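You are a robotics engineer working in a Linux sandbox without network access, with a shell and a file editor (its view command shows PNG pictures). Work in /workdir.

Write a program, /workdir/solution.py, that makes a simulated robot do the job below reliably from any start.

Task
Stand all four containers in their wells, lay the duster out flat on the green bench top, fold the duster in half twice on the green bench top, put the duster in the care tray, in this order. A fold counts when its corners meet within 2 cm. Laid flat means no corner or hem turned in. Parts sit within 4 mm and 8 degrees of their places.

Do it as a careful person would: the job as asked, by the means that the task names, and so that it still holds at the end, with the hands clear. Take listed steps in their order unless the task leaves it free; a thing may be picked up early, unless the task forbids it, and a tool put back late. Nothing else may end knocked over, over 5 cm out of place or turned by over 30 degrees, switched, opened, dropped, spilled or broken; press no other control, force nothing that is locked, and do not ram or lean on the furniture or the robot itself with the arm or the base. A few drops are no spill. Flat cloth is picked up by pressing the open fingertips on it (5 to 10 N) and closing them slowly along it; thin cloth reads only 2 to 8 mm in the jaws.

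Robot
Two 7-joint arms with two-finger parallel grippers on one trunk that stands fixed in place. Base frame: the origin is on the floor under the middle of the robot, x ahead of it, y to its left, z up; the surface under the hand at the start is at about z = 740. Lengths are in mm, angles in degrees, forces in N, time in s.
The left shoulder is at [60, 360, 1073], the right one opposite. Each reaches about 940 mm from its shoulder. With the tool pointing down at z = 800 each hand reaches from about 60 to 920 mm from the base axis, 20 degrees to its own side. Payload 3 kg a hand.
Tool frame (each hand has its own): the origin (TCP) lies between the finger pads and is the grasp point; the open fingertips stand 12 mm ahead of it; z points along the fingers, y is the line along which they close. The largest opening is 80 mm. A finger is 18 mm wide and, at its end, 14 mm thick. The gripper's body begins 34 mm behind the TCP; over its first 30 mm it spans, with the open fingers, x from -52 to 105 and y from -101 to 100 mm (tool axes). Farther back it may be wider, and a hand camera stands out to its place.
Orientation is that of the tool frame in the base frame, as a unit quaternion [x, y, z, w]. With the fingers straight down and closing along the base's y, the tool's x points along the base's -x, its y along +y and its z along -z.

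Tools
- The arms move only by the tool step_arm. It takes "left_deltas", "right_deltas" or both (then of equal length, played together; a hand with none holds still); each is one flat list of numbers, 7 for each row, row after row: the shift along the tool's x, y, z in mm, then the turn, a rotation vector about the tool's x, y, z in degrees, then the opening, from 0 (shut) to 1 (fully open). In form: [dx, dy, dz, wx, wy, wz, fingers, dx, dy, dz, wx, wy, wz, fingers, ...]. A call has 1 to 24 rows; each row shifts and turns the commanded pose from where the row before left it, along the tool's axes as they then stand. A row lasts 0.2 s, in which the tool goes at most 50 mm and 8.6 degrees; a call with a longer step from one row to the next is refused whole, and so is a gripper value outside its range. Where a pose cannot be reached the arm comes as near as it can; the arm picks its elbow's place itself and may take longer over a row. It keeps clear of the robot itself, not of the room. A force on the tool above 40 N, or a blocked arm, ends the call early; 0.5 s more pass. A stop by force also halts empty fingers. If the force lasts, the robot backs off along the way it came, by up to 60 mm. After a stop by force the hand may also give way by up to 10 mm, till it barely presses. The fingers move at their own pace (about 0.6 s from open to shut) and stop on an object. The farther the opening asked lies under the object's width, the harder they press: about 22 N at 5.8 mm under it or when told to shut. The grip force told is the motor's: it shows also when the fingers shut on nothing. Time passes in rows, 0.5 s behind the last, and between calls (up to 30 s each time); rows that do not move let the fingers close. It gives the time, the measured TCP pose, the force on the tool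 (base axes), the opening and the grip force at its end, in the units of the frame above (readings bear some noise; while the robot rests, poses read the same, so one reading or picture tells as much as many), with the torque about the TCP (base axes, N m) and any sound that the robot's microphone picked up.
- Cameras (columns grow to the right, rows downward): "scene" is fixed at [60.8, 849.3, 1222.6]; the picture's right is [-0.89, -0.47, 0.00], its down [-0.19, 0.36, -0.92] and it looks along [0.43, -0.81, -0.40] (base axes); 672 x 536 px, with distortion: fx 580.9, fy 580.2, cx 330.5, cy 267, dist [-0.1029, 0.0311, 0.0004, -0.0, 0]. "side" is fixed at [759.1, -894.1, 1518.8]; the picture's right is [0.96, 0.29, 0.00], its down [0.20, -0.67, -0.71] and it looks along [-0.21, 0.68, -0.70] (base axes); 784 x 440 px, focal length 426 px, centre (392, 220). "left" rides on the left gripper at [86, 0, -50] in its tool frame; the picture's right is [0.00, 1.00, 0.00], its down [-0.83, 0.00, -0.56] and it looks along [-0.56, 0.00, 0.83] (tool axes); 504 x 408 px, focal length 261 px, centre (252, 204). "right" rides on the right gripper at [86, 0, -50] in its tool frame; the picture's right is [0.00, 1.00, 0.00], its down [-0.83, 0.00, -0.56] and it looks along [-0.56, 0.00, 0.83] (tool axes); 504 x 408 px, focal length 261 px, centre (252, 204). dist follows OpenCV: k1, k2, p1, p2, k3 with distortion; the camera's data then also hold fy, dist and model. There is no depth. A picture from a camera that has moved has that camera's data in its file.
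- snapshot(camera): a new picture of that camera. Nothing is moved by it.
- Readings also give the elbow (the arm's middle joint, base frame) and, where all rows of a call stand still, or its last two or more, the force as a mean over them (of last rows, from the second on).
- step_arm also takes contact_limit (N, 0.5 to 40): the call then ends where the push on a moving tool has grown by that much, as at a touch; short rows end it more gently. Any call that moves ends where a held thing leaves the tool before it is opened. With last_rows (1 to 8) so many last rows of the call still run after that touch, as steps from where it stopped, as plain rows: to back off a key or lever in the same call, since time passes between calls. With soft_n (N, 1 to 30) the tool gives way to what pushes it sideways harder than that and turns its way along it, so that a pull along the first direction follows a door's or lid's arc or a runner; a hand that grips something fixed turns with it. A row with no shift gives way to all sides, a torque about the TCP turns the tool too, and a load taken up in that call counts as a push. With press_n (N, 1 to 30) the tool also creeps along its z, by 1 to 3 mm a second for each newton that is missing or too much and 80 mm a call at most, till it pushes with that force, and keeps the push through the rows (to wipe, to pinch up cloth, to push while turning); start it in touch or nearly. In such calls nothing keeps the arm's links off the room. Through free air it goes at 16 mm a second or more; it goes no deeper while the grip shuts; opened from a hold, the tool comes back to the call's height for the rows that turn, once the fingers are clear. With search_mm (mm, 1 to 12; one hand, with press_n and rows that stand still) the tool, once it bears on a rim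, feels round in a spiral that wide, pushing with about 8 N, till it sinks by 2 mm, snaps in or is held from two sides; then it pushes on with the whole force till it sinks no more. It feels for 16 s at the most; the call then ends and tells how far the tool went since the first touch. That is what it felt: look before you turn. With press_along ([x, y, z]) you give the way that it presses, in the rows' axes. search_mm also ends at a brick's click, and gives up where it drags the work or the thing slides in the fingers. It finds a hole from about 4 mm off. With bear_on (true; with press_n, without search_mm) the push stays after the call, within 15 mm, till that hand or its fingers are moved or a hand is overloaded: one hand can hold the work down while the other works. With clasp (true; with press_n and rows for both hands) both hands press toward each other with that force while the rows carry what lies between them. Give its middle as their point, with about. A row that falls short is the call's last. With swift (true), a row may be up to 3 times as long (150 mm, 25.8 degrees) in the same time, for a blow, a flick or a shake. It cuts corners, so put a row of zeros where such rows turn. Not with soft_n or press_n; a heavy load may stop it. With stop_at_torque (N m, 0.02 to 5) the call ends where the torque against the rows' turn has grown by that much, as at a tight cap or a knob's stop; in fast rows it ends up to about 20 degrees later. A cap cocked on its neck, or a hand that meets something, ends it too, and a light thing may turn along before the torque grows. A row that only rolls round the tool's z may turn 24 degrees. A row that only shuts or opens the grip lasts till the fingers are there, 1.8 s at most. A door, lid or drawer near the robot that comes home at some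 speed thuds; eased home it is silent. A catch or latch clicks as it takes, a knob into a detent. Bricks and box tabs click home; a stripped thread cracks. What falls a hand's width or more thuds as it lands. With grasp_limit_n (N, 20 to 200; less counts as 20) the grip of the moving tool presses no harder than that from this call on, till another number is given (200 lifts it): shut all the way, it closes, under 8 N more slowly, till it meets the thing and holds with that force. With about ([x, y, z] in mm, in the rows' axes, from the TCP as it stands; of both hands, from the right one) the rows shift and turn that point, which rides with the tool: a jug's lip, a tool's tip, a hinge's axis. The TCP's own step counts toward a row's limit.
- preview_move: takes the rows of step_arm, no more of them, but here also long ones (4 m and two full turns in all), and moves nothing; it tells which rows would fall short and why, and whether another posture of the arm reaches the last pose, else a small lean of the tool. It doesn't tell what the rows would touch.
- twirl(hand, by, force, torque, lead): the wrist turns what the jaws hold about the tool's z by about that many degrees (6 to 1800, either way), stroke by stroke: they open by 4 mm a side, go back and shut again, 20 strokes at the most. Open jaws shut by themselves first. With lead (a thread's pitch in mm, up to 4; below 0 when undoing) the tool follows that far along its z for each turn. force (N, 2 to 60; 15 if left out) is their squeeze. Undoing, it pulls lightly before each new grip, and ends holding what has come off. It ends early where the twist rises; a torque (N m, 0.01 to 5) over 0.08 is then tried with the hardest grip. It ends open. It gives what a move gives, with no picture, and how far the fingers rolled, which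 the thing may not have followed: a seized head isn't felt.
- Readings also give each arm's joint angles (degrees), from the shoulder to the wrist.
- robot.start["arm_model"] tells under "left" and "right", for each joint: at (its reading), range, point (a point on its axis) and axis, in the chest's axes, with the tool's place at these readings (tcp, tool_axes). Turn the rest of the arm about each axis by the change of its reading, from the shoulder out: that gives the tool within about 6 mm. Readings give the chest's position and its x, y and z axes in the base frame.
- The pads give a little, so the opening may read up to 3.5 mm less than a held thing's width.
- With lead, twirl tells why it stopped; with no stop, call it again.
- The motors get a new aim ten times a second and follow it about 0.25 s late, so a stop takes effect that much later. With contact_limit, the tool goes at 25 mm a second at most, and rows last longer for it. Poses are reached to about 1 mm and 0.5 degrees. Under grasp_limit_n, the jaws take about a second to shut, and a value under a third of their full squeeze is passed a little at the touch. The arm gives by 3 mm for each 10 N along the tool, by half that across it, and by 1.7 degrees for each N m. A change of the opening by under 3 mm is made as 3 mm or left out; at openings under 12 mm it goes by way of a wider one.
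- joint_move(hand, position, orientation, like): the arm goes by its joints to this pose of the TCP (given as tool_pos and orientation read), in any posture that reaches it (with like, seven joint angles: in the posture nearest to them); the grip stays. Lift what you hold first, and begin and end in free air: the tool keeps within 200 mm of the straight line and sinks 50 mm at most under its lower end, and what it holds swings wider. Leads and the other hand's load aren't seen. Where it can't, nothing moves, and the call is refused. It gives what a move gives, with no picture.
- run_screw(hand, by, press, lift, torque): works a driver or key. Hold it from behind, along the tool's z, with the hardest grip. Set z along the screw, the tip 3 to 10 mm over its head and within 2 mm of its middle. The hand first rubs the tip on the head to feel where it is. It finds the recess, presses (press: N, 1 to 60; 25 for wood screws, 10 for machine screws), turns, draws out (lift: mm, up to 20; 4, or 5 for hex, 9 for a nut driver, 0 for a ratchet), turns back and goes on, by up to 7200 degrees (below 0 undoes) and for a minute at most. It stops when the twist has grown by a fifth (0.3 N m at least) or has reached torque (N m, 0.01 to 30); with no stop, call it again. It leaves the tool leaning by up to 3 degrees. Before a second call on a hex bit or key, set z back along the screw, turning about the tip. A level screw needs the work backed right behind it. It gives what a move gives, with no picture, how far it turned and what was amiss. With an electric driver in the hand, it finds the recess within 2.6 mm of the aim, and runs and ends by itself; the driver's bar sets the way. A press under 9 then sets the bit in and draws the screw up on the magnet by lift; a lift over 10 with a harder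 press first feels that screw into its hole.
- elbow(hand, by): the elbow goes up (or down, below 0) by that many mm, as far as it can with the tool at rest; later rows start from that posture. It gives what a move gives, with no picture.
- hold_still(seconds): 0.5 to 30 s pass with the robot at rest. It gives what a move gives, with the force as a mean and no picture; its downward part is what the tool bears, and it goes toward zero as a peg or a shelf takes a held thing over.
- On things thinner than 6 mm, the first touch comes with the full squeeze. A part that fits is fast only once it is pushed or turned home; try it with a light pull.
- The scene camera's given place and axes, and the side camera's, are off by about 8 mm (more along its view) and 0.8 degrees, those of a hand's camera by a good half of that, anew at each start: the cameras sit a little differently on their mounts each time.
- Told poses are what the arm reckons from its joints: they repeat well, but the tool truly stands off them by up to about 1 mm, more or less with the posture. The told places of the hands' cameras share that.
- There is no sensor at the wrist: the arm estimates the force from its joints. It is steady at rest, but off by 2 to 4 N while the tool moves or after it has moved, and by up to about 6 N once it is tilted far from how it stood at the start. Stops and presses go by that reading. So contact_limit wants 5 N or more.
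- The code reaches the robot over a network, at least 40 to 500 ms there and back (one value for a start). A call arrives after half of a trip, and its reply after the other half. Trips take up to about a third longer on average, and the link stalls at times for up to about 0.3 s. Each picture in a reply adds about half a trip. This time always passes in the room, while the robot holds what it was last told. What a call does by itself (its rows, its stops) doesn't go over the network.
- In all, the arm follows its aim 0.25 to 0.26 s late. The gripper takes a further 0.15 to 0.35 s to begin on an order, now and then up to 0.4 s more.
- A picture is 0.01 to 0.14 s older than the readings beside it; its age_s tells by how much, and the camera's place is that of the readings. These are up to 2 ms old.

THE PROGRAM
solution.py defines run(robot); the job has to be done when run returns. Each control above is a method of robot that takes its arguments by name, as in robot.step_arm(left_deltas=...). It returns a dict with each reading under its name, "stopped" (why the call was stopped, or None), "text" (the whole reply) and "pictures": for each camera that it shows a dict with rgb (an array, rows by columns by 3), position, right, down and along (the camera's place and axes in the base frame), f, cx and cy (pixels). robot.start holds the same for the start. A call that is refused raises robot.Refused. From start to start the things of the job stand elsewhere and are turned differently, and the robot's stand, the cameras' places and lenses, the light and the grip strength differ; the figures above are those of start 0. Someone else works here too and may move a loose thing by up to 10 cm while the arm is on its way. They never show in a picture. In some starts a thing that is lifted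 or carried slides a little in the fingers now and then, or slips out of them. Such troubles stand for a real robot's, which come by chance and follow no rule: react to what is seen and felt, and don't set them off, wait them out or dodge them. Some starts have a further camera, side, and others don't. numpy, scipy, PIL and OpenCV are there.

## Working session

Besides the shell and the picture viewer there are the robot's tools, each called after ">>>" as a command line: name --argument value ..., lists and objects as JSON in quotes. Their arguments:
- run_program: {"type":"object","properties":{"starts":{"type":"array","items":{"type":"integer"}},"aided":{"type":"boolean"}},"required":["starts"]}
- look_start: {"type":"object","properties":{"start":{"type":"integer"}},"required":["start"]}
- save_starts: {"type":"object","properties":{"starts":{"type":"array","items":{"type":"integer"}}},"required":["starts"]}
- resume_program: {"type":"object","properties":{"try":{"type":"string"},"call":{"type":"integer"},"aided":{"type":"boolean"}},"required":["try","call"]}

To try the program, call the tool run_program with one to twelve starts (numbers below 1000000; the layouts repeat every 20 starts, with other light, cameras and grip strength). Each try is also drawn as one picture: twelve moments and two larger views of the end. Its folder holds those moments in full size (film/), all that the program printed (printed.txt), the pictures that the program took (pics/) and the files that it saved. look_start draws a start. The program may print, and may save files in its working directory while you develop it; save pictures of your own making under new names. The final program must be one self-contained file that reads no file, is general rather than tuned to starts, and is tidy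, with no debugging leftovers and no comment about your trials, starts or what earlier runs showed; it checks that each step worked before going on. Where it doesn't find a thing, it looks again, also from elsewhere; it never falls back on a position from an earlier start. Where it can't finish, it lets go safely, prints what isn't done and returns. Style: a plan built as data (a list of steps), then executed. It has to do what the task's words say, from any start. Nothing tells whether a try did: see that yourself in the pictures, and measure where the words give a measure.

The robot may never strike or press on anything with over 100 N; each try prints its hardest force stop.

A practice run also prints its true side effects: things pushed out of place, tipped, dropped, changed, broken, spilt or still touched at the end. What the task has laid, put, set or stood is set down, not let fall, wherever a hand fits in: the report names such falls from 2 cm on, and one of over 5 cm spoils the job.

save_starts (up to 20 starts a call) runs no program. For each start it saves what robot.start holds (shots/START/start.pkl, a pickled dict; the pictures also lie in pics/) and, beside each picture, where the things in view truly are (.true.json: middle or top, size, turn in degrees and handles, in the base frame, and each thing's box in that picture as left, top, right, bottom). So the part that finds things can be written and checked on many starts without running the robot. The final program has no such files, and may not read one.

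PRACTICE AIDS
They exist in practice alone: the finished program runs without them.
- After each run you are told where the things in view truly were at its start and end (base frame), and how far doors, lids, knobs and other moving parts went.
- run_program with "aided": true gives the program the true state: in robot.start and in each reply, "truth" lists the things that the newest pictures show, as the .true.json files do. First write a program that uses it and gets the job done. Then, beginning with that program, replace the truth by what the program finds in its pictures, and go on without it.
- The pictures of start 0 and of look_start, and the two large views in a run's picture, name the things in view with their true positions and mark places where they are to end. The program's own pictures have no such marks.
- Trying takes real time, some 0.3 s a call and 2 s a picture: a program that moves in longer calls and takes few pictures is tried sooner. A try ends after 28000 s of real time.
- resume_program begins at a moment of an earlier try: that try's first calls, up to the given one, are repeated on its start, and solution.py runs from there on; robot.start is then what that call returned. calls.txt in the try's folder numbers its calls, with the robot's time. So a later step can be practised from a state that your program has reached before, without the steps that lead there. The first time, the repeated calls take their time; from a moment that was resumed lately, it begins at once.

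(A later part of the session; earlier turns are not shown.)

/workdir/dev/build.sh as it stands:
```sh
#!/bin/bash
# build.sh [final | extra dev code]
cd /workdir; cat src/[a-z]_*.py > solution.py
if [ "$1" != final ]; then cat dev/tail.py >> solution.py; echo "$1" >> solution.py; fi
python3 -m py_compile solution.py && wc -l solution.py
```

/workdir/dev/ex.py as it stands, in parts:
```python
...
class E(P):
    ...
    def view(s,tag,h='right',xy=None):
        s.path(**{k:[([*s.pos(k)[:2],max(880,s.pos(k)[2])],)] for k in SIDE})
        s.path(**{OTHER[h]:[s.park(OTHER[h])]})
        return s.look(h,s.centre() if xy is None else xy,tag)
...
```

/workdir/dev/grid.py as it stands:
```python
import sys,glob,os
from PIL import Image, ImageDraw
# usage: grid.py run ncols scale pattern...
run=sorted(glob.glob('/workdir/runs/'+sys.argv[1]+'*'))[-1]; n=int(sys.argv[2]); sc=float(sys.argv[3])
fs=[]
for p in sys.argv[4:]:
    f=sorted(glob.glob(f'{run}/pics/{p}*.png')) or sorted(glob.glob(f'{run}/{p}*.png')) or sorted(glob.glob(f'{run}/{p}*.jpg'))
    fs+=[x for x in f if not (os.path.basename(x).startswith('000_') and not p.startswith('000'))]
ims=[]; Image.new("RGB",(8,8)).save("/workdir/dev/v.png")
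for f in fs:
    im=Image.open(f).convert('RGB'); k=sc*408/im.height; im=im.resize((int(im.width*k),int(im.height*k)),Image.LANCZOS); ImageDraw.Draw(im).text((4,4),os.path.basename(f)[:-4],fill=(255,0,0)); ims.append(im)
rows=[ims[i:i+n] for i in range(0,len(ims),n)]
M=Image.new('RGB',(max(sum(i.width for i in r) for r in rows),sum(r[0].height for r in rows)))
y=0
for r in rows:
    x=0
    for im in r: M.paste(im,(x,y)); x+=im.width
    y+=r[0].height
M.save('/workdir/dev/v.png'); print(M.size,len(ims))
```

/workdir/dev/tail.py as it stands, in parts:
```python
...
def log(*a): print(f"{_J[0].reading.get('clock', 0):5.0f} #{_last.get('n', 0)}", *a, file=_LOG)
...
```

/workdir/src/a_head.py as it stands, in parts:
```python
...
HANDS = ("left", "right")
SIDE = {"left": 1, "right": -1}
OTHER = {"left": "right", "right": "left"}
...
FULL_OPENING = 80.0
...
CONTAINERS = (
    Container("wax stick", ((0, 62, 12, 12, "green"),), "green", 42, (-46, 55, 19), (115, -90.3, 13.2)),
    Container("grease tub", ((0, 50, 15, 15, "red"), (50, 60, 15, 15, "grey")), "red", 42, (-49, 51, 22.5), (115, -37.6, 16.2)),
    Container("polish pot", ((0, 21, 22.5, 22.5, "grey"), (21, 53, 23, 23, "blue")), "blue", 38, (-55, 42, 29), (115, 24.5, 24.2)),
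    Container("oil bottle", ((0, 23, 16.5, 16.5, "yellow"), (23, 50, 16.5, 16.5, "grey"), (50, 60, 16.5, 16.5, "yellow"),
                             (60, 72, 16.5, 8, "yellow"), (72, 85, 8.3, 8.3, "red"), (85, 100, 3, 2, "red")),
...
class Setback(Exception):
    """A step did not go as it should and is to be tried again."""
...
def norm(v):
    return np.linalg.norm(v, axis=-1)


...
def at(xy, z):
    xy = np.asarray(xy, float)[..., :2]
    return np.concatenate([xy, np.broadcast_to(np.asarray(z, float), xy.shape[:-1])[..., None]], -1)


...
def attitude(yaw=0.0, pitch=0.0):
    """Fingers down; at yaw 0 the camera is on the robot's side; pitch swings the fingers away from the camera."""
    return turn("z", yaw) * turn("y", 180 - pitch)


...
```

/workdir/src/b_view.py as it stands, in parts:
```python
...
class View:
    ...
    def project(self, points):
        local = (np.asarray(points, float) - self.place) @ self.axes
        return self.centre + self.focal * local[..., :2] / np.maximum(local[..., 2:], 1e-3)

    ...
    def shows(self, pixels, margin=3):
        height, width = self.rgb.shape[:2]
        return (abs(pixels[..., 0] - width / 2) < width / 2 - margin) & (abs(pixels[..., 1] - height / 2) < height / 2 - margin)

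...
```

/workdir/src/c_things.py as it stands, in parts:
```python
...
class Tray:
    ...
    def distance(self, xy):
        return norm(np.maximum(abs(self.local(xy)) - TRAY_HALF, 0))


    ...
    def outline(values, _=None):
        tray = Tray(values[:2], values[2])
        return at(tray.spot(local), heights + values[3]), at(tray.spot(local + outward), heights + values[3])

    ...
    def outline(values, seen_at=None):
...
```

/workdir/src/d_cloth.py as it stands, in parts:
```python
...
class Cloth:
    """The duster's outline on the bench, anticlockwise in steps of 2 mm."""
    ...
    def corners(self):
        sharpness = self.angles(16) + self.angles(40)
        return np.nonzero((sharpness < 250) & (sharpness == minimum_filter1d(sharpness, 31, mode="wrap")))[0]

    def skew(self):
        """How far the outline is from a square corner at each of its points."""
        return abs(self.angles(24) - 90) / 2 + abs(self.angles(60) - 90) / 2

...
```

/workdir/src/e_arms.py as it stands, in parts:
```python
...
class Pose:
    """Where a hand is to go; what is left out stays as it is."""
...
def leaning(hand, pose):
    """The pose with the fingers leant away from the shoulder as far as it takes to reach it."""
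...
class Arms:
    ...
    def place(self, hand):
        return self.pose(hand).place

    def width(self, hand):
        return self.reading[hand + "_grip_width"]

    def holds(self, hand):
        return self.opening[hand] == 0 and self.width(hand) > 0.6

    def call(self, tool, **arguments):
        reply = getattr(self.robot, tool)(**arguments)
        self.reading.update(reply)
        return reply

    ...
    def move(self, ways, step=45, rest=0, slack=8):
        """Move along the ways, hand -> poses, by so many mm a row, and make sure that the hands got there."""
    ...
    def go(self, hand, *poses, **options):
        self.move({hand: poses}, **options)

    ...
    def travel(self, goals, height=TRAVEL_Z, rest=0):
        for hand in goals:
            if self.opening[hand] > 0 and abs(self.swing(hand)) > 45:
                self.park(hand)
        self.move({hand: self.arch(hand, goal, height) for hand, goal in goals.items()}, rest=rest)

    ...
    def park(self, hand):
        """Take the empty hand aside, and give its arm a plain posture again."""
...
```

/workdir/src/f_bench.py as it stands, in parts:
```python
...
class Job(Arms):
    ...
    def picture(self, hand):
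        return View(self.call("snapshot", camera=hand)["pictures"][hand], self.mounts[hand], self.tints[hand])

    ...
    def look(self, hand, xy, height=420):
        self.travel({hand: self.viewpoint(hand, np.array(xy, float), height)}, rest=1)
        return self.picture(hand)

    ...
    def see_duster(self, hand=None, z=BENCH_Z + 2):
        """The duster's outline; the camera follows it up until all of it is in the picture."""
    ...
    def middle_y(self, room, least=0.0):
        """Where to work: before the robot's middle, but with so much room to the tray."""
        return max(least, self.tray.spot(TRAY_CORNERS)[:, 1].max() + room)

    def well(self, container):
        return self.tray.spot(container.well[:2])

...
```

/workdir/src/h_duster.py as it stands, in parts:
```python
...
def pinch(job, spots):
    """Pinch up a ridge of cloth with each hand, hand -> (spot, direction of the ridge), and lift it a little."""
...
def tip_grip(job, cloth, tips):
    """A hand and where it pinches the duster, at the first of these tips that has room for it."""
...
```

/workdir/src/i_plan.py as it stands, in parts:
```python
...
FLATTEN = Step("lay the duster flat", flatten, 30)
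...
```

View /workdir/dev/v.png

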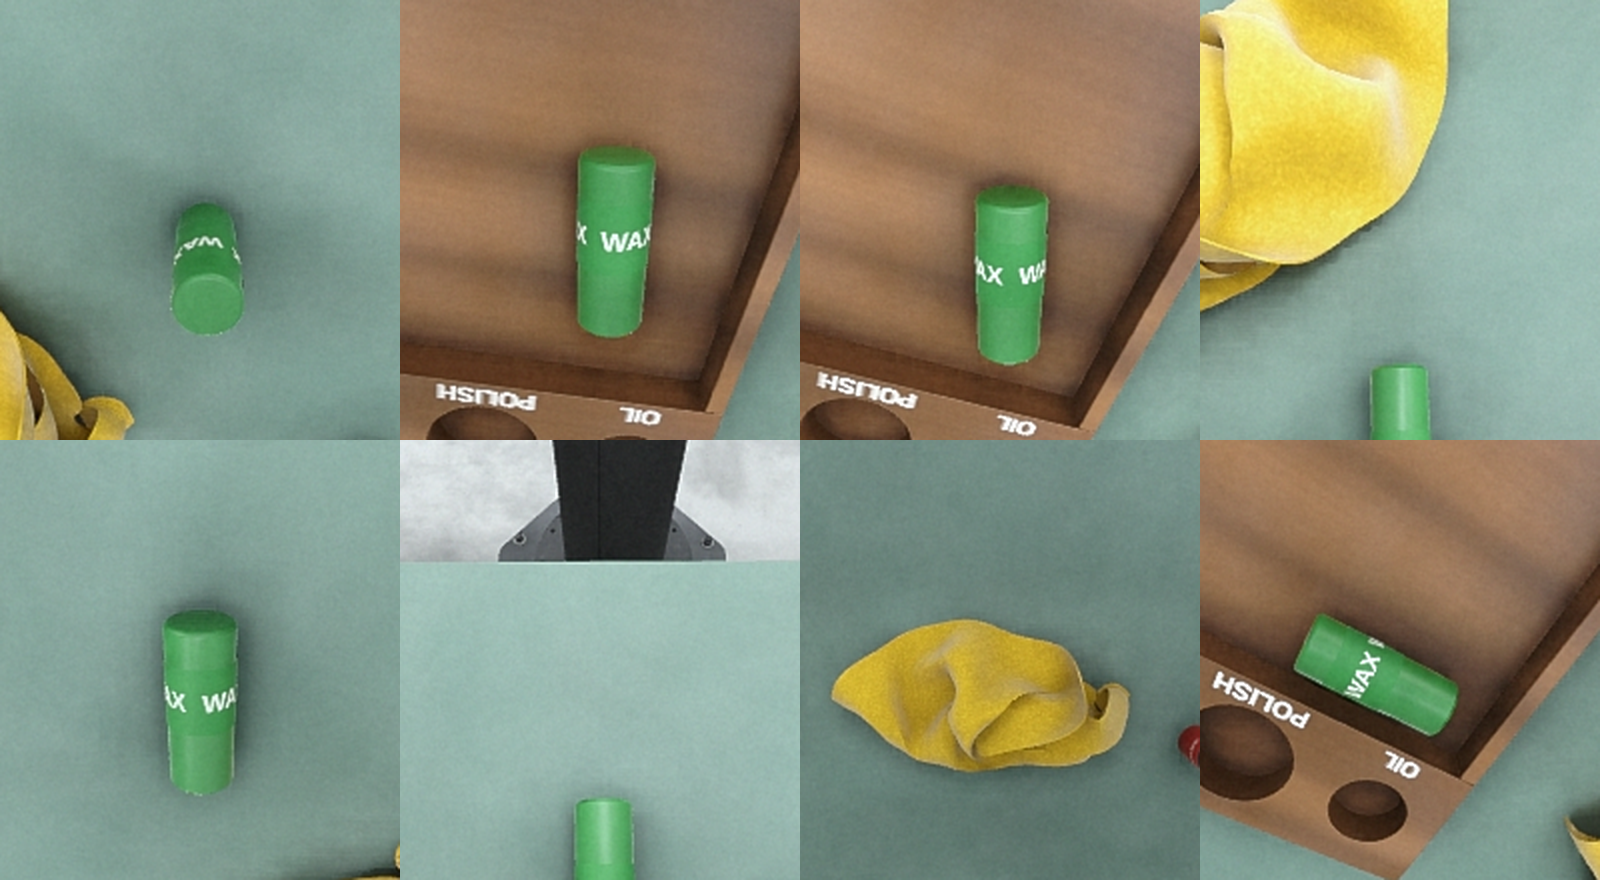

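```bash
cd /workdir && cat > dev/x1.py <<'E'
LIMIT=1500; MAXSB=8
def facing(hand, place, pitch, opening=None, yaw=0):
    return Pose(np.array(place, float), attitude(-90 * SIDE[hand] + yaw, pitch), opening)
def silhouette(view):
    mask = cv2.morphologyEx(view.masks["yellow"].astype(np.uint8), cv2.MORPH_OPEN, np.ones((2, 2), np.uint8))
    count, labels, stats, _ = cv2.connectedComponentsWithStats(mask)
    if count < 2: raise Setback("no duster")
    return labels == 1 + stats[1:, 4].argmax()
def hull(views, middle, half, pitch):
    pts = middle + np.stack(np.meshgrid(*[np.arange(-h, h + 1, pitch) for h in half], indexing='ij'), -1).reshape(-1, 3)
    for v in views:
        px = v.project(pts); m = cv2.dilate(silhouette(v).astype(np.uint8), np.ones((3, 3), np.uint8))
        ok = v.shows(px); pts, px = pts[ok], px[ok].astype(int)
        pts = pts[m[px[:, 1], px[:, 0]] > 0]
    return pts
def rel(p):
    d = _T.get('duster'); return (np.array(d['own_corners']) - p).round().astype(int).tolist() if d else None
def exp(job):
    cloth = job.see_duster()
    reach = norm(cloth.outline - cloth.middle); reach[cloth.corners()] += np.maximum(50 - cloth.skew()[cloth.corners()], 10)
    H, spot = tip_grip(job, cloth, cloth.outline[np.argsort(-reach)[np.r_[0, 1:len(reach):6]]])
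    job.park(OTHER[H]); pinch(job, {H: spot})
    x0, y0 = np.clip(job.front + 150, 450, 600), 0
    top = np.array([x0, y0, 1370.])
    job.go(H, Pose(at(job.place(H), 1000)), facing(H, top, 40), step=35, rest=3)
    for k in range(4):
        Gh = OTHER[H]; s = SIDE[Gh]
        log('HANG', H, job.width(H), rel(job.place(H)), 'q', np.round(job.reading[H + '_joint angles']))
        job.travel({Gh: facing(Gh, [x0 - 70, y0 + s * 260, 1080], 70, FULL_OPENING)}, rest=1)
        v0 = job.picture(Gh)
        pts = hull([v0], top - [0, 0, 320], [130, 0, 170], 3); low = pts[pts[:, 2].argmin()]
        views = []
        for dx in (-110, 110):
            job.go(Gh, facing(Gh, [low[0] + dx, y0 + s * 170, low[2] + 75], 75, yaw=-s * np.sign(dx) * 15), rest=1); views.append(job.picture(Gh))
        pts = hull(views + [v0], low, [60, 120, 70], 2)
        tip = pts[pts[:, 2] < pts[:, 2].min() + 3].mean(0)
        near = pts[(abs(pts[:, 2] - tip[2] - 17) < 3) & (norm(pts - tip) < 45)]; aim = near.mean(0)
        log('TIP low', low, 'tip', tip, 'L %.0f' % (top - tip)[2], 'aim', aim - tip, 'ext', np.ptp(near, axis=0), 'T', rel(tip), 'q', np.round(job.reading[Gh + '_joint angles']))
        if k == 3: break
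        job.go(Gh, facing(Gh, aim + [0, s * 110, 0], 90), rest=1); job.picture(Gh)
        job.go(Gh, facing(Gh, aim, 90), step=20, rest=1); job.picture(Gh)
        job.go(Gh, Pose(opening=0), rest=2); job.picture(Gh)
        log('GRAB', job.width(Gh), 'T', rel(job.place(Gh)), 'q', np.round(job.reading[Gh + '_joint angles']))
        if not job.holds(Gh):
            job.go(Gh, Pose(opening=80), Pose(aim + [0, s * 200, 0])); continue
        D = norm(top - aim) - 25
        job.move({h: [facing(h, [x0, y0 + SIDE[h] * D / 2, 1230], 55)] for h in HANDS}, step=30, rest=1)
        job.call('snapshot', camera='scene')
        log('BOTH', job.width('left'), job.width('right'), rel(np.array([x0, y0, 1230])))
        job.go(H, Pose(opening=80), rest=2)
        job.move({H: [facing(H, [x0 - 70, y0 - s * 330, 1200], 60)], Gh: [facing(Gh, top, 40)]}, step=35, rest=3)
        H = Gh
    for dx in (-200, 0, 200):
        job.go(Gh, facing(Gh, [x0 + dx, y0 + s * (260 - abs(dx) * .3), 1130], 65, yaw=-s * np.sign(dx) * 35), rest=1, slack=50); job.picture(Gh)
    job.park(Gh)
    hand = H; side, x = SIDE[hand], job.front + 120
    y = side * max(360 - np.sqrt(735 ** 2 - (x - 60) ** 2), -250, job.middle_y(60, -np.inf) if hand == "left" else -250)
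    end = np.array([x + 60, min(y + side * 450, job.end - 40)]); near_tray = job.tray.distance(end) < 70
    if job.tray.distance(end) < 130: end[0] = min(end[0], job.well(CONTAINERS[-1])[0] - 145)
    rotation = attitude(-90 * side)
    job.go(hand, leaning(hand, Pose(at([x, y], 1200), rotation)), step=35, rest=2, slack=60)
    way = [[x + 5, y + side * 30, 1150], at(end - [10, side * 70], 808 if near_tray else 800), at(end, 800 if near_tray else 785)]
    job.go(hand, *(leaning(hand, Pose(np.array(place), rotation)) for place in way), step=25, slack=20)
    cloth = Cloth(job.look(OTHER[hand], end - [40, side * 260]))
    log('KITE', hand, norm(cloth.outline - job.place(hand)[:2]).max(), rel(job.place(hand)))
    raise KeyboardInterrupt
object.__setattr__(FLATTEN, 'do', exp)
E
dev/build.sh "$(cat dev/x1.py)
del PLAN[1:5]"
```

```text
1772 solution.py
```

>>> run_program --starts '[2,10,11]' --aided true

```text
start 2: the program ran to its end; ended at 182 s after 101 calls; force stops 0; side effects: ca cloth is still touched; picture: runs/072_start2/film.png
truly, at the start (base frame, mm): light oil bottle middle [724.0, 92.0, 790.0], turned 89.0 degrees; metal polish pot middle [738.0, 249.0, 766.0], turned 177.0 degrees; grease tub middle [628.0, 368.0, 770.0], turned -148.0 degrees; wax stick middle [849.0, 319.0, 771.0], turned 95.0 degrees; duster middle [623.0, -22.0, 762.0], its own corners [[635.0, -32.0, 741.0], [619.0, 79.0, 759.0], [557.0, -14.0, 764.0], [560.0, -130.0, 741.0]], 25% lying open; green bench top top [710.0, -85.0, 740.0], turned 90.0 degrees; care tray top [604.0, -400.0, 748.0], turned 90.0 degrees; care tray middle [635.0, -400.0, 754.0], turned -90.0 degrees; light switch rocker middle [983.0, 200.0, 1193.0], turned to 7.0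 degrees (shut -7.0, open 7.0)
truly, at the end (base frame, mm): light oil bottle middle [732.0, 95.0, 790.0], turned 88.0 degrees; metal polish pot middle [738.0, 249.0, 766.0], turned 177.0 degrees; grease tub middle [628.0, 368.0, 770.0], turned -148.0 degrees; wax stick middle [849.0, 319.0, 771.0], turned 95.0 degrees; duster middle [600.0, -89.0, 764.0], its own corners [[555.0, -88.0, 744.0], [576.0, 113.0, 755.0], [590.0, -161.0, 741.0], [606.0, -291.0, 799.0]], 38% lying open; green bench top top [710.0, -85.0, 740.0], turned 90.0 degrees; care tray top [604.0, -400.0, 748.0], turned 90.0 degrees; care tray middle [635.0, -400.0, 754.0], turned -90.0 degrees; light switch rocker middle [983.0, 200.0, 1193.0], turned to 7.0 degrees (shut -7.0, open 7.0)
truly, parts that move: light switch rocker turns from -7 (shut) to 7 (open) degrees: 7 at the start, 7 to 7 on the way, 7 at the end; door lever turns from 0 (shut) to 40 (open) degrees: -0 at the start, -0 to -0 on the way, -0 at the end
TIME
last done: survey the bench; setbacks 0; end 181s real 274s cpu 7

start 10: the program ran to its end; ended at 156 s after 101 calls; force stops 0; side effects: ca cloth is still touched; picture: runs/072_start10/film.png
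truly, at the start (base frame, mm): light oil bottle middle [566.0, 318.0, 790.0], turned 95.0 degrees; metal polish pot middle [846.0, 338.0, 766.0], turned 124.0 degrees; grease tub middle [640.0, 208.0, 770.0], turned -62.0 degrees; wax stick middle [588.0, 207.0, 771.0], turned 99.0 degrees; duster middle [719.0, -20.0, 766.0], its own corners [[724.0, -31.0, 741.0], [698.0, 58.0, 741.0], [686.0, 34.0, 830.0], [701.0, -147.0, 741.0]], 22% lying open; care tray top [654.0, -350.0, 748.0], turned 90.0 degrees; care tray middle [685.0, -350.0, 754.0], turned -90.0 degrees
truly, at the end (base frame, mm): light oil bottle middle [566.0, 318.0, 790.0], turned 95.0 degrees; metal polish pot middle [846.0, 338.0, 766.0], turned 124.0 degrees; grease tub middle [640.0, 208.0, 770.0], turned -62.0 degrees; wax stick middle [588.0, 207.0, 771.0], turned 99.0 degrees; duster middle [639.0, -143.0, 762.0], its own corners [[686.0, -90.0, 745.0], [655.0, -340.0, 805.0], [691.0, -190.0, 741.0], [583.0, 46.0, 741.0]], 41% lying open; green bench top top [760.0, -35.0, 740.0], turned 90.0 degrees; care tray top [654.0, -350.0, 748.0], turned 90.0 degrees; care tray middle [685.0, -350.0, 754.0], turned -90.0 degrees
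truly, parts that move: light switch rocker turns from -7 (shut) to 7 (open) degrees: 7 at the start, 7 to 7 on the way, 7 at the end
TIME
last done: survey the bench; setbacks 0; end 155s real 233s cpu 7

start 11: the program ran to its end; ended at 682 s after 362 calls; force stops 1, the hardest at 40 N; side effects: ca cloth is still touched; picture: runs/072_start11/film.png
truly, at the start (base frame, mm): light oil bottle middle [458.0, 221.0, 790.0], turned 30.0 degrees; metal polish pot middle [669.0, 98.0, 766.0], turned 154.0 degrees; grease tub middle [362.0, 103.0, 770.0], turned 163.0 degrees; wax stick middle [516.0, 335.0, 771.0], turned 111.0 degrees; duster middle [474.0, -82.0, 761.0], its own corners [[478.0, -98.0, 741.0], [426.0, 14.0, 745.0], [416.0, -124.0, 751.0], [545.0, -225.0, 741.0]], 27% lying open; green bench top top [510.0, -85.0, 740.0], turned 90.0 degrees; care tray top [404.0, -400.0, 748.0], turned 90.0 degrees; light switch rocker middle [784.0, 200.0, 1193.0], turned to 7.0 degrees (shut -7.0, open 7.0); care tray middle [435.0, -400.0, 754.0], turned -90.0 degrees
truly, at the end (base frame, mm): light oil bottle middle [458.0, 221.0, 790.0], turned 30.0 degrees; metal polish pot middle [669.0, 98.0, 766.0], turned 154.0 degrees; grease tub middle [362.0, 104.0, 770.0], turned 163.0 degrees; wax stick middle [516.0, 335.0, 771.0], turned 111.0 degrees; duster middle [453.0, 19.0, 1213.0], its own corners [[445.0, -8.0, 1117.0], [460.0, 61.0, 1017.0], [439.0, -7.0, 1157.0], [451.0, -24.0, 1360.0]], 18% lying open; green bench top top [510.0, -85.0, 740.0], turned 90.0 degrees; care tray top [404.0, -400.0, 748.0], turned 90.0 degrees; light switch rocker middle [784.0, 200.0, 1193.0], turned to 7.0 degrees (shut -7.0,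 open 7.0)
truly, parts that move: light switch rocker turns from -7 (shut) to 7 (open) degrees: 7 at the start, 7 to 7 on the way, 7 at the end; door lever turns from 0 (shut) to 40 (open) degrees: -0 at the start, -0 to -0 on the way, -0 at the end
TIME
last done: survey the bench; setbacks 8; end 682s real 1234s cpu 24
```

```bash
cd /workdir; for s in 2 10 11; do echo S$s; grep -vE "cloth|survey|joint_move|pinch " runs/072_start$s/log.txt | sed -E 's/, /,/g; s/  +/ /g' | cut -c1-250 | head -26; done; python3 dev/grid.py 072_start2 6 0.52 s03 s04 s05 s06 s07 s08 s09 s1
```

```text
S2
 60 #33 pinched [4.2]
 65 #34 HANG left 4.2 [[-16,25,-103],[10,32,17],[-18,-88,-198],[12,-12,-258]] q [ 18. 8. 7. 75. 35. 80. -66.]
 74 #40 TIP low [ 599.1 0. 1120. ] tip [ 598.6 -20. 1115.6] L 254 aim [-11. 0.6 16.6] ext [54. 78. 4.] T [[-24,42,151],[3,50,271],[-24,-68,56],[5,3,-4]] q [ 24. 34. -38. 76. 88. 113. -112.]
 82 #46 GRAB 2.0 T [[-8,47,135],[15,50,254],[-14,-43,36],[4,-11,-21]] q [ 45. 10. -30. 121. 104. 82. -130.]
 85 #48 BOTH 4.2 2.0 [[-6,82,-114],[13,141,9],[-67,19,-178],[3,-128,-12]]
 91 #50 HANG right 2.0 [[-2,-65,-220],[27,49,-381],[-5,-23,-266],[4,-23,-5]] q [ 46. 8. -25. 74. 41. 83. -68.]
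 98 #56 TIP low [632.1 0. 985. ] tip [613.8 61.3 992.4] L 378 aim [-3. -0.4 16.8] ext [46. 66. 4.] T [[-32,-124,158],[0,1,-3],[-23,-59,110],[-19,-83,372]] q [ 4. 43. -8. 72. 74. 101. -120.]
 108 #62 GRAB 2.2 T [[-10,-129,140],[1,3,0],[-18,-57,92],[-16,-82,354]] q [ 11. 24. -1. 118. 98. 84. -142.]
 111 #64 BOTH 2.2 2.0 [[19,-5,-178],[0,173,2],[-4,1,-218],[3,-192,-9]]
 117 #66 HANG left 2.2 [[-37,-14,-233],[1,2,2],[-3,68,-261],[47,-29,-397]] q [ 19. 7. 5. 76. 36. 81. -67.]
 128 #73 TIP low [650.1 0. 970. ] tip [632.8 -53.1 977.7] L 392 aim [ 0.4 -2.9 16.6] ext [38. 54. 4.] T [[-84,42,160],[-42,55,394],[-41,108,128],[1,0,-4]] q [ 22. 56. -42. 66. 99. 114. -119.]
 136 #79 GRAB 2.0 T [[-84,37,144],[-43,58,378],[-55,117,112],[0,0,-20]] q [ 44. 35. -39. 114. 112. 99. -138.]
 140 #81 BOTH 2.2 2.0 [[6,15,-195],[1,181,2],[5,-46,-173],[1,-190,-16]]
 146 #83 HANG right 2.0 [[-15,25,-265],[25,61,-364],[18,-39,-203],[0,-14,-13]] q [ 59. 10. -41. 74. 44. 84. -70.]
 153 #89 TIP low [ 638.1 0. 1009. ] tip [ 617.3 65.2 1014.4] L 356 aim [ 0.9 -0.9 16.8] ext [52. 74. 4.] T [[-32,-44,89],[-3,3,-8],[-13,-98,150],[-26,-78,343]] q [ 4. 43. -9. 70. 74. 102. -117.]
 163 #94 REACH ['left hand out of reach,approached as far as the arm can: row 5 (row 5: the arm is stretched; short by 42.0 mm and 7.0 degrees)'] [ 750. 212. 1130.] q [ -2 64 -8 24 69 121 -103] [ 591. 1. 1370.] q [ 59 10 -41 74 44 84 -70]
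 181 #101 KITE right 390.26201599298184 [[-51,185,-56],[-30,386,-45],[-16,112,-59],[0,-18,-1]]
S10
 57 #33 pinched [2.9]
 62 #34 HANG left 2.9 [[15,-26,-291],[-40,-9,-377],[41,10,-208],[2,-38,1]] q [ 10. 9. 16. 73. 33. 80. -65.]
 69 #40 TIP low [ 548. 0. 1009.] tip [ 549.4 -7.2 1008.2] L 362 aim [-1.5 3.2 17. ] ext [18. 68. 4.] T [[57,-16,70],[-4,-4,-13],[103,15,156],[53,-32,364]] q [ 30. 31. -39. 96. 82. 108. -128.]
 75 #46 GRAB 2.1 T [[60,-19,54],[-2,4,-30],[108,9,140],[52,-35,347]] q [ 48. 18. -30. 128. 110. 86. -143.]
 78 #48 BOTH 3.1 2.1 [[-27,-13,-227],[-2,-176,-28],[25,10,-149],[4,125,10]]
 83 #50 HANG right 2.1 [[23,-8,-266],[-2,-21,-22],[4,2,-202],[24,32,-364]] q [ 47. 10. -27. 73. 42. 84. -69.]
 88 #56 TIP low [ 629. 0. 1009.] tip [ 612.7 65.2 1010.6] L 359 aim [-5.1 1.6 16.6] ext [42. 58. 4.] T [[6,-70,92],[-16,-85,337],[-14,-70,159],[-3,-3,-4]] q [ -3. 41. 3. 73. 68. 97. -117.]
 95 #62 GRAB 1.8 T [[3,-65,74],[-11,-87,321],[-10,-72,142],[0,-26,-11]] q [ 1. 22. 10. 119. 96. 81. -141.]
 98 #64 BOTH 1.8 2.1 [[-19,-6,-227],[-2,-176,-27],[33,-18,-169],[-1,147,-23]]
 103 #66 HANG left 1.8 [[18,16,-296],[1,-50,-404],[-16,28,-241],[-1,-8,-26]] q [ 11. 9. 15. 73. 34. 81. -65.]
 112 #73 TIP low [596. 0. 958.] tip [583.5 -73.2 971.5] L 399 aim [-0.9 0.2 16.8] ext [48. 62. 4.] T [[33,72,101],[0,-1,-3],[-6,91,156],[15,66,373]] q [ 30. 46. -45. 84. 93. 114. -128.]
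 118 #79 GRAB 2.1 T [[22,66,83],[0,-5,-18],[4,100,140],[15,66,356]] q [ 48. 29. -41. 124. 109. 99. -143.]
 121 #81 BOTH 1.8 2.1 [[-21,-38,-218],[-1,-196,-12],[-7,-21,-177],[0,166,-24]]
 126 #83 HANG right 2.1 [[0,-22,-253],[0,-17,-8],[-14,-56,-215],[-10,51,-376]] q [ 61. 12. -44. 72. 46. 85. -71.]
 131 #89 TIP low [617. 0. 991.] tip [609.6 67.4 998.7] L 371 aim [ 3.4 -1.8 16.6] ext [42. 60. 4.] T [[-13,-91,116],[-10,-84,363],[-30,-100,152],[-4,-1,-5]] q [ -2. 39. 2. 78. 69. 96. -121.]
 138 #94 REACH ['left hand out of reach,approached as far as the arm can: row 4 (row 4: the arm is stretched; short by 7.0 mm and 1.0 degrees)'] [ 754. 213. 1129.] q [ -5 62 2 28 60 118 -104] [ 600. -0. 1370.] q [ 60 12 -44 72 46 85 -71]
 155 #101 KITE right 374.30000423644805 [[31,232,-55],[0,-19,5],[36,132,-59],[-72,368,-59]]
S11
 63 #35 pinched [3.2]
 69 #36 HANG left 3.0 [[-47,-45,-242],[47,22,-375],[-16,-16,-252],[-14,-24,-28]] q [ 28. -16. 4. 102. 36. 73. -62.]
 76 #42 TIP low [485. 0. 997.] tip [ 491.1 16.7 1002.2] L 368 aim [-2.5 -1.4 16.9] ext [26. 58. 4.] T [[-95,-50,130],[4,2,-6],[-65,-29,117],[-54,-45,342]] q [ 120. -34. -111. 115. 45. 71. -119.]
 84 #48 GRAB 1.9 T [[-96,-45,114],[0,6,-21],[-58,-35,101],[-52,-44,325]] q [ 131. -43. -100. 135. 91. 42. -155.]
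 87 #50 BOTH 3.0 1.9 [[-7,-15,-174],[1,-172,-22],[41,28,-210],[-14,134,-21]]
 92 #52 HANG right 1.9 [[-10,-26,-207],[0,-13,-19],[18,36,-279],[44,42,-371]] q [ 59. -18. -21. 104. 26. 69. -57.]
 98 #58 TIP low [ 512. 0. 1006.] tip [ 494.9 51.1 1019.9] L 350 aim [ 2.2 -4.9 16.2] ext [46. 66. 4.] T [[-55,-70,141],[-45,-63,330],[-38,-10,70],[-3,1,-22]] q [ 29. 23. -35. 106. 77. 103. -131.]
 105 #64 GRAB 1.9 T [[-59,-64,125],[-47,-58,314],[-39,-4,54],[-7,16,-35]] q [ 38. 7. -23. 139. 104. 84. -146.]
 108 #66 BOTH 1.9 1.9 [[-25,-4,-163],[-1,-166,-21],[16,24,-221],[-8,190,-19]]
 113 #68 HANG left 1.9 [[22,44,-204],[43,-52,-355],[3,1,-245],[-16,34,-7]] q [ 33. -17. -1. 104. 34. 72. -62.]
 123 #75 TIP low [ 515. 0. 1018.] tip [ 488.6 -67.7 1019.6] L 350 aim [-3. 2.3 16.6] ext [42. 62. 4.] T [[-40,122,144],[3,-2,-3],[-38,61,105],[-55,101,343]] q [ 116. -57. -98. 110. 21. 63. -102.]
 131 #81 GRAB 1.9 T [[-40,114,124],[0,3,-21],[-38,58,88],[-51,99,326]] q [ 110. -77. -89. 147. 43. 18. -126.]
 134 #83 BOTH 1.9 1.9 [[-17,2,-163],[-1,-167,-19],[20,17,-218],[-16,189,-15]]
 139 #85 HANG right 1.9 [[-5,-9,-211],[0,-14,-16],[10,31,-273],[34,31,-371]] q [ 72. -21. -31. 105. 21. 67. -54.]
 145 #91 TIP low [ 512. 0. 1039.] tip [ 499.5 36.2 1034.8] L 335 aim [-3.2 -3.6 16.2] ext [44. 78. 4.] T [[-58,-47,124],[-51,-49,319],[-42,3,62],[-7,16,-34]] q [ 36. 23. -44. 104. 80. 106. -128.]
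 148 #92 REACH ['left hand out of reach,approached as far as the arm can: row 7 (row 7: joint 4 at its end (1 is at the shoulder); short by 20.0 mm and 3.0 degrees)'] [ 352. 192. 1126.] q [ -11 -64 15 174 87 72 -105] [ 449. 1. 1370.] q [ 72 -21 -31 1
 148 #92 == setback in 'lay the duster flat': the left hand fell short of [ 250. 200. 1130.]
 185 #105 pinched [3.7]
 190 #106 HANG left 3.6 [[17,-56,6],[11,-2,-29],[1,36,-42],[-29,-30,-266]] q [ 28. -17. 3. 103. 36. 73. -63.]
 198 #112 TIP low [ 413. 0. 1117.] tip [ 416.1 -32.5 1108.5] L 262 aim [-2.8 -2.7 16.6] ext [50. 78. 4.] T [[49,-26,268],[44,27,232],[34,67,220],[3,3,-4]] q [ -24. -5. 22. 122. 70. 98. -122.]
 207 #118 GRAB 1.9 T [[47,-26,253],[47,30,217],[37,70,205],[4,14,-27]] q [ -12. -21. 32. 153. 111. 84. -134.]
 210 #120 BOTH 3.6 1.9 [[23,64,18],[13,103,-26],[-5,131,-48],[4,-118,-31]]
 215 #122 HANG right 1.9 [[-13,-15,-283],[-5,53,-379],[77,16,-210],[-1,-13,-29]] q [-28. -25. 43. 101. 56. 86. -74.]
 220 #125 REACH ['left hand out of reach,approached as far as the arm can: row 3 (row 3: joint 4 at its end (1 is at the shoulder); short by 12.0 mm and 2.0 degrees)'] [ 357. 180. 1071.] q [ 1 -44 3 174 90 69 -127] [ 450. 0. 1370.] q [-28 -25 43 101 
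 220 #125 == setback in 'lay the duster flat': the left hand fell short of [ 351. 170. 1069.]
 260 #139 pinched [5.2]
(1575, 1060) 28
```

View /workdir/dev/v.png

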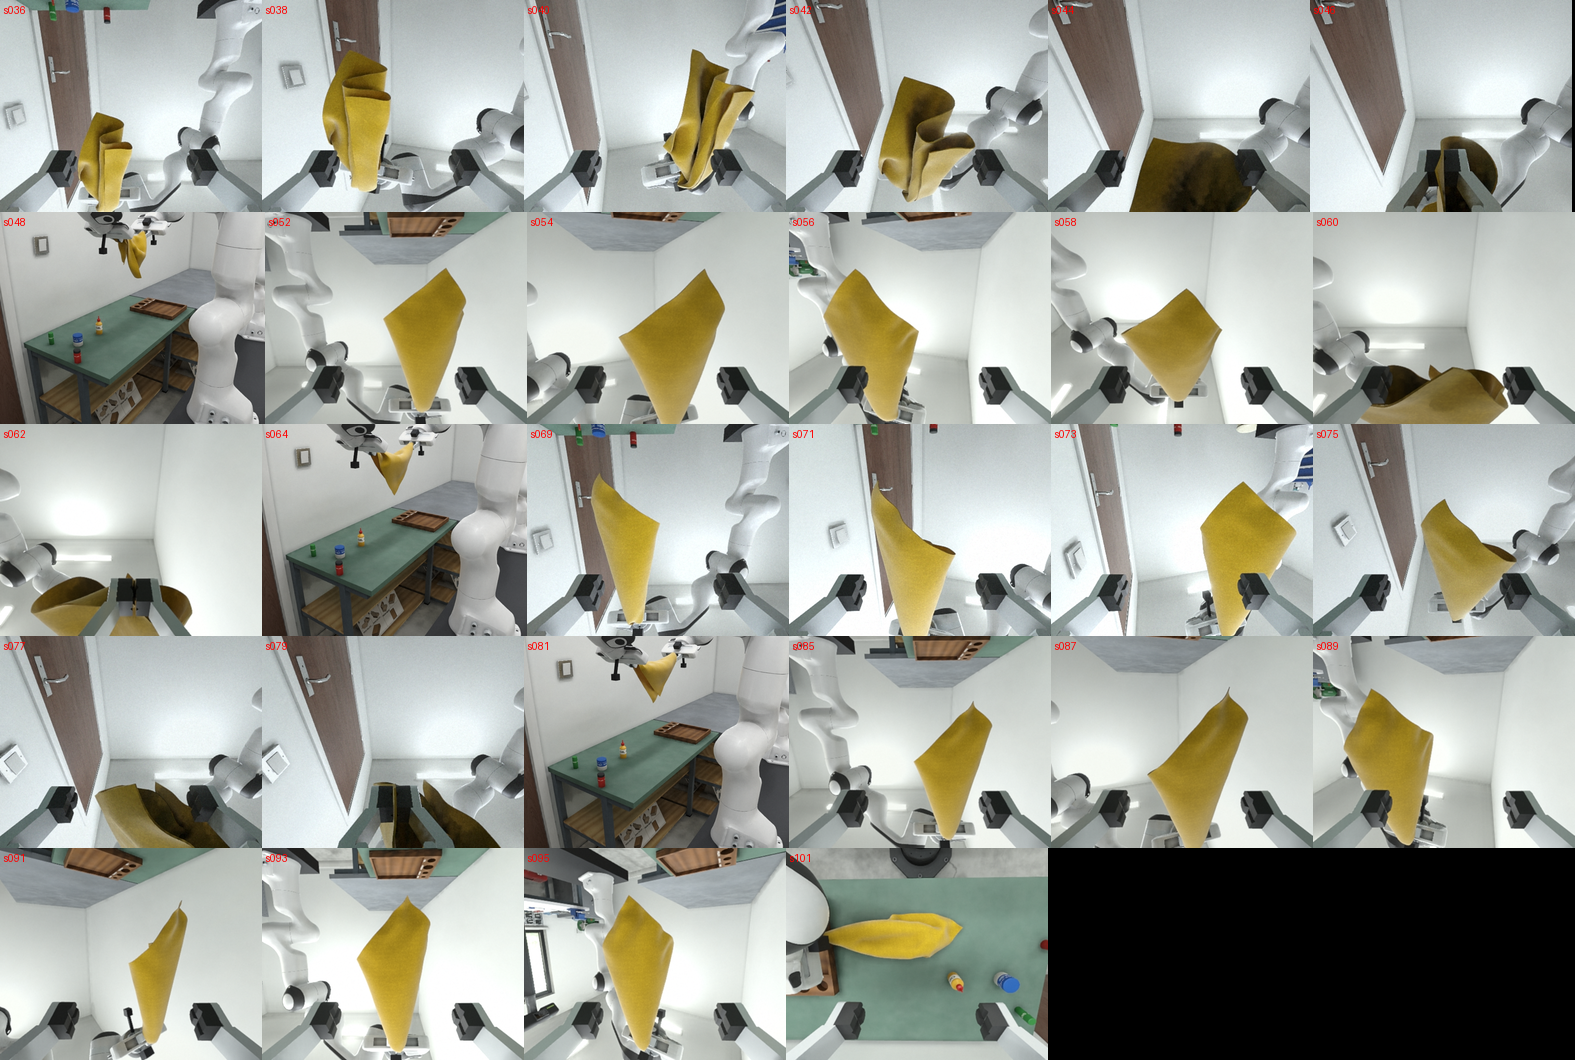

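```bash
cd /workdir && python3 dev/mark.py 6 250 71:2:5,6 71:4:5,6,14,15 71:7:3,4,26,27,33,34,57,58 71:8:33,34 71:9:18,19 71:6:51,52 71:5:10,11 71:3:58,59
```

```text
(no output)
```

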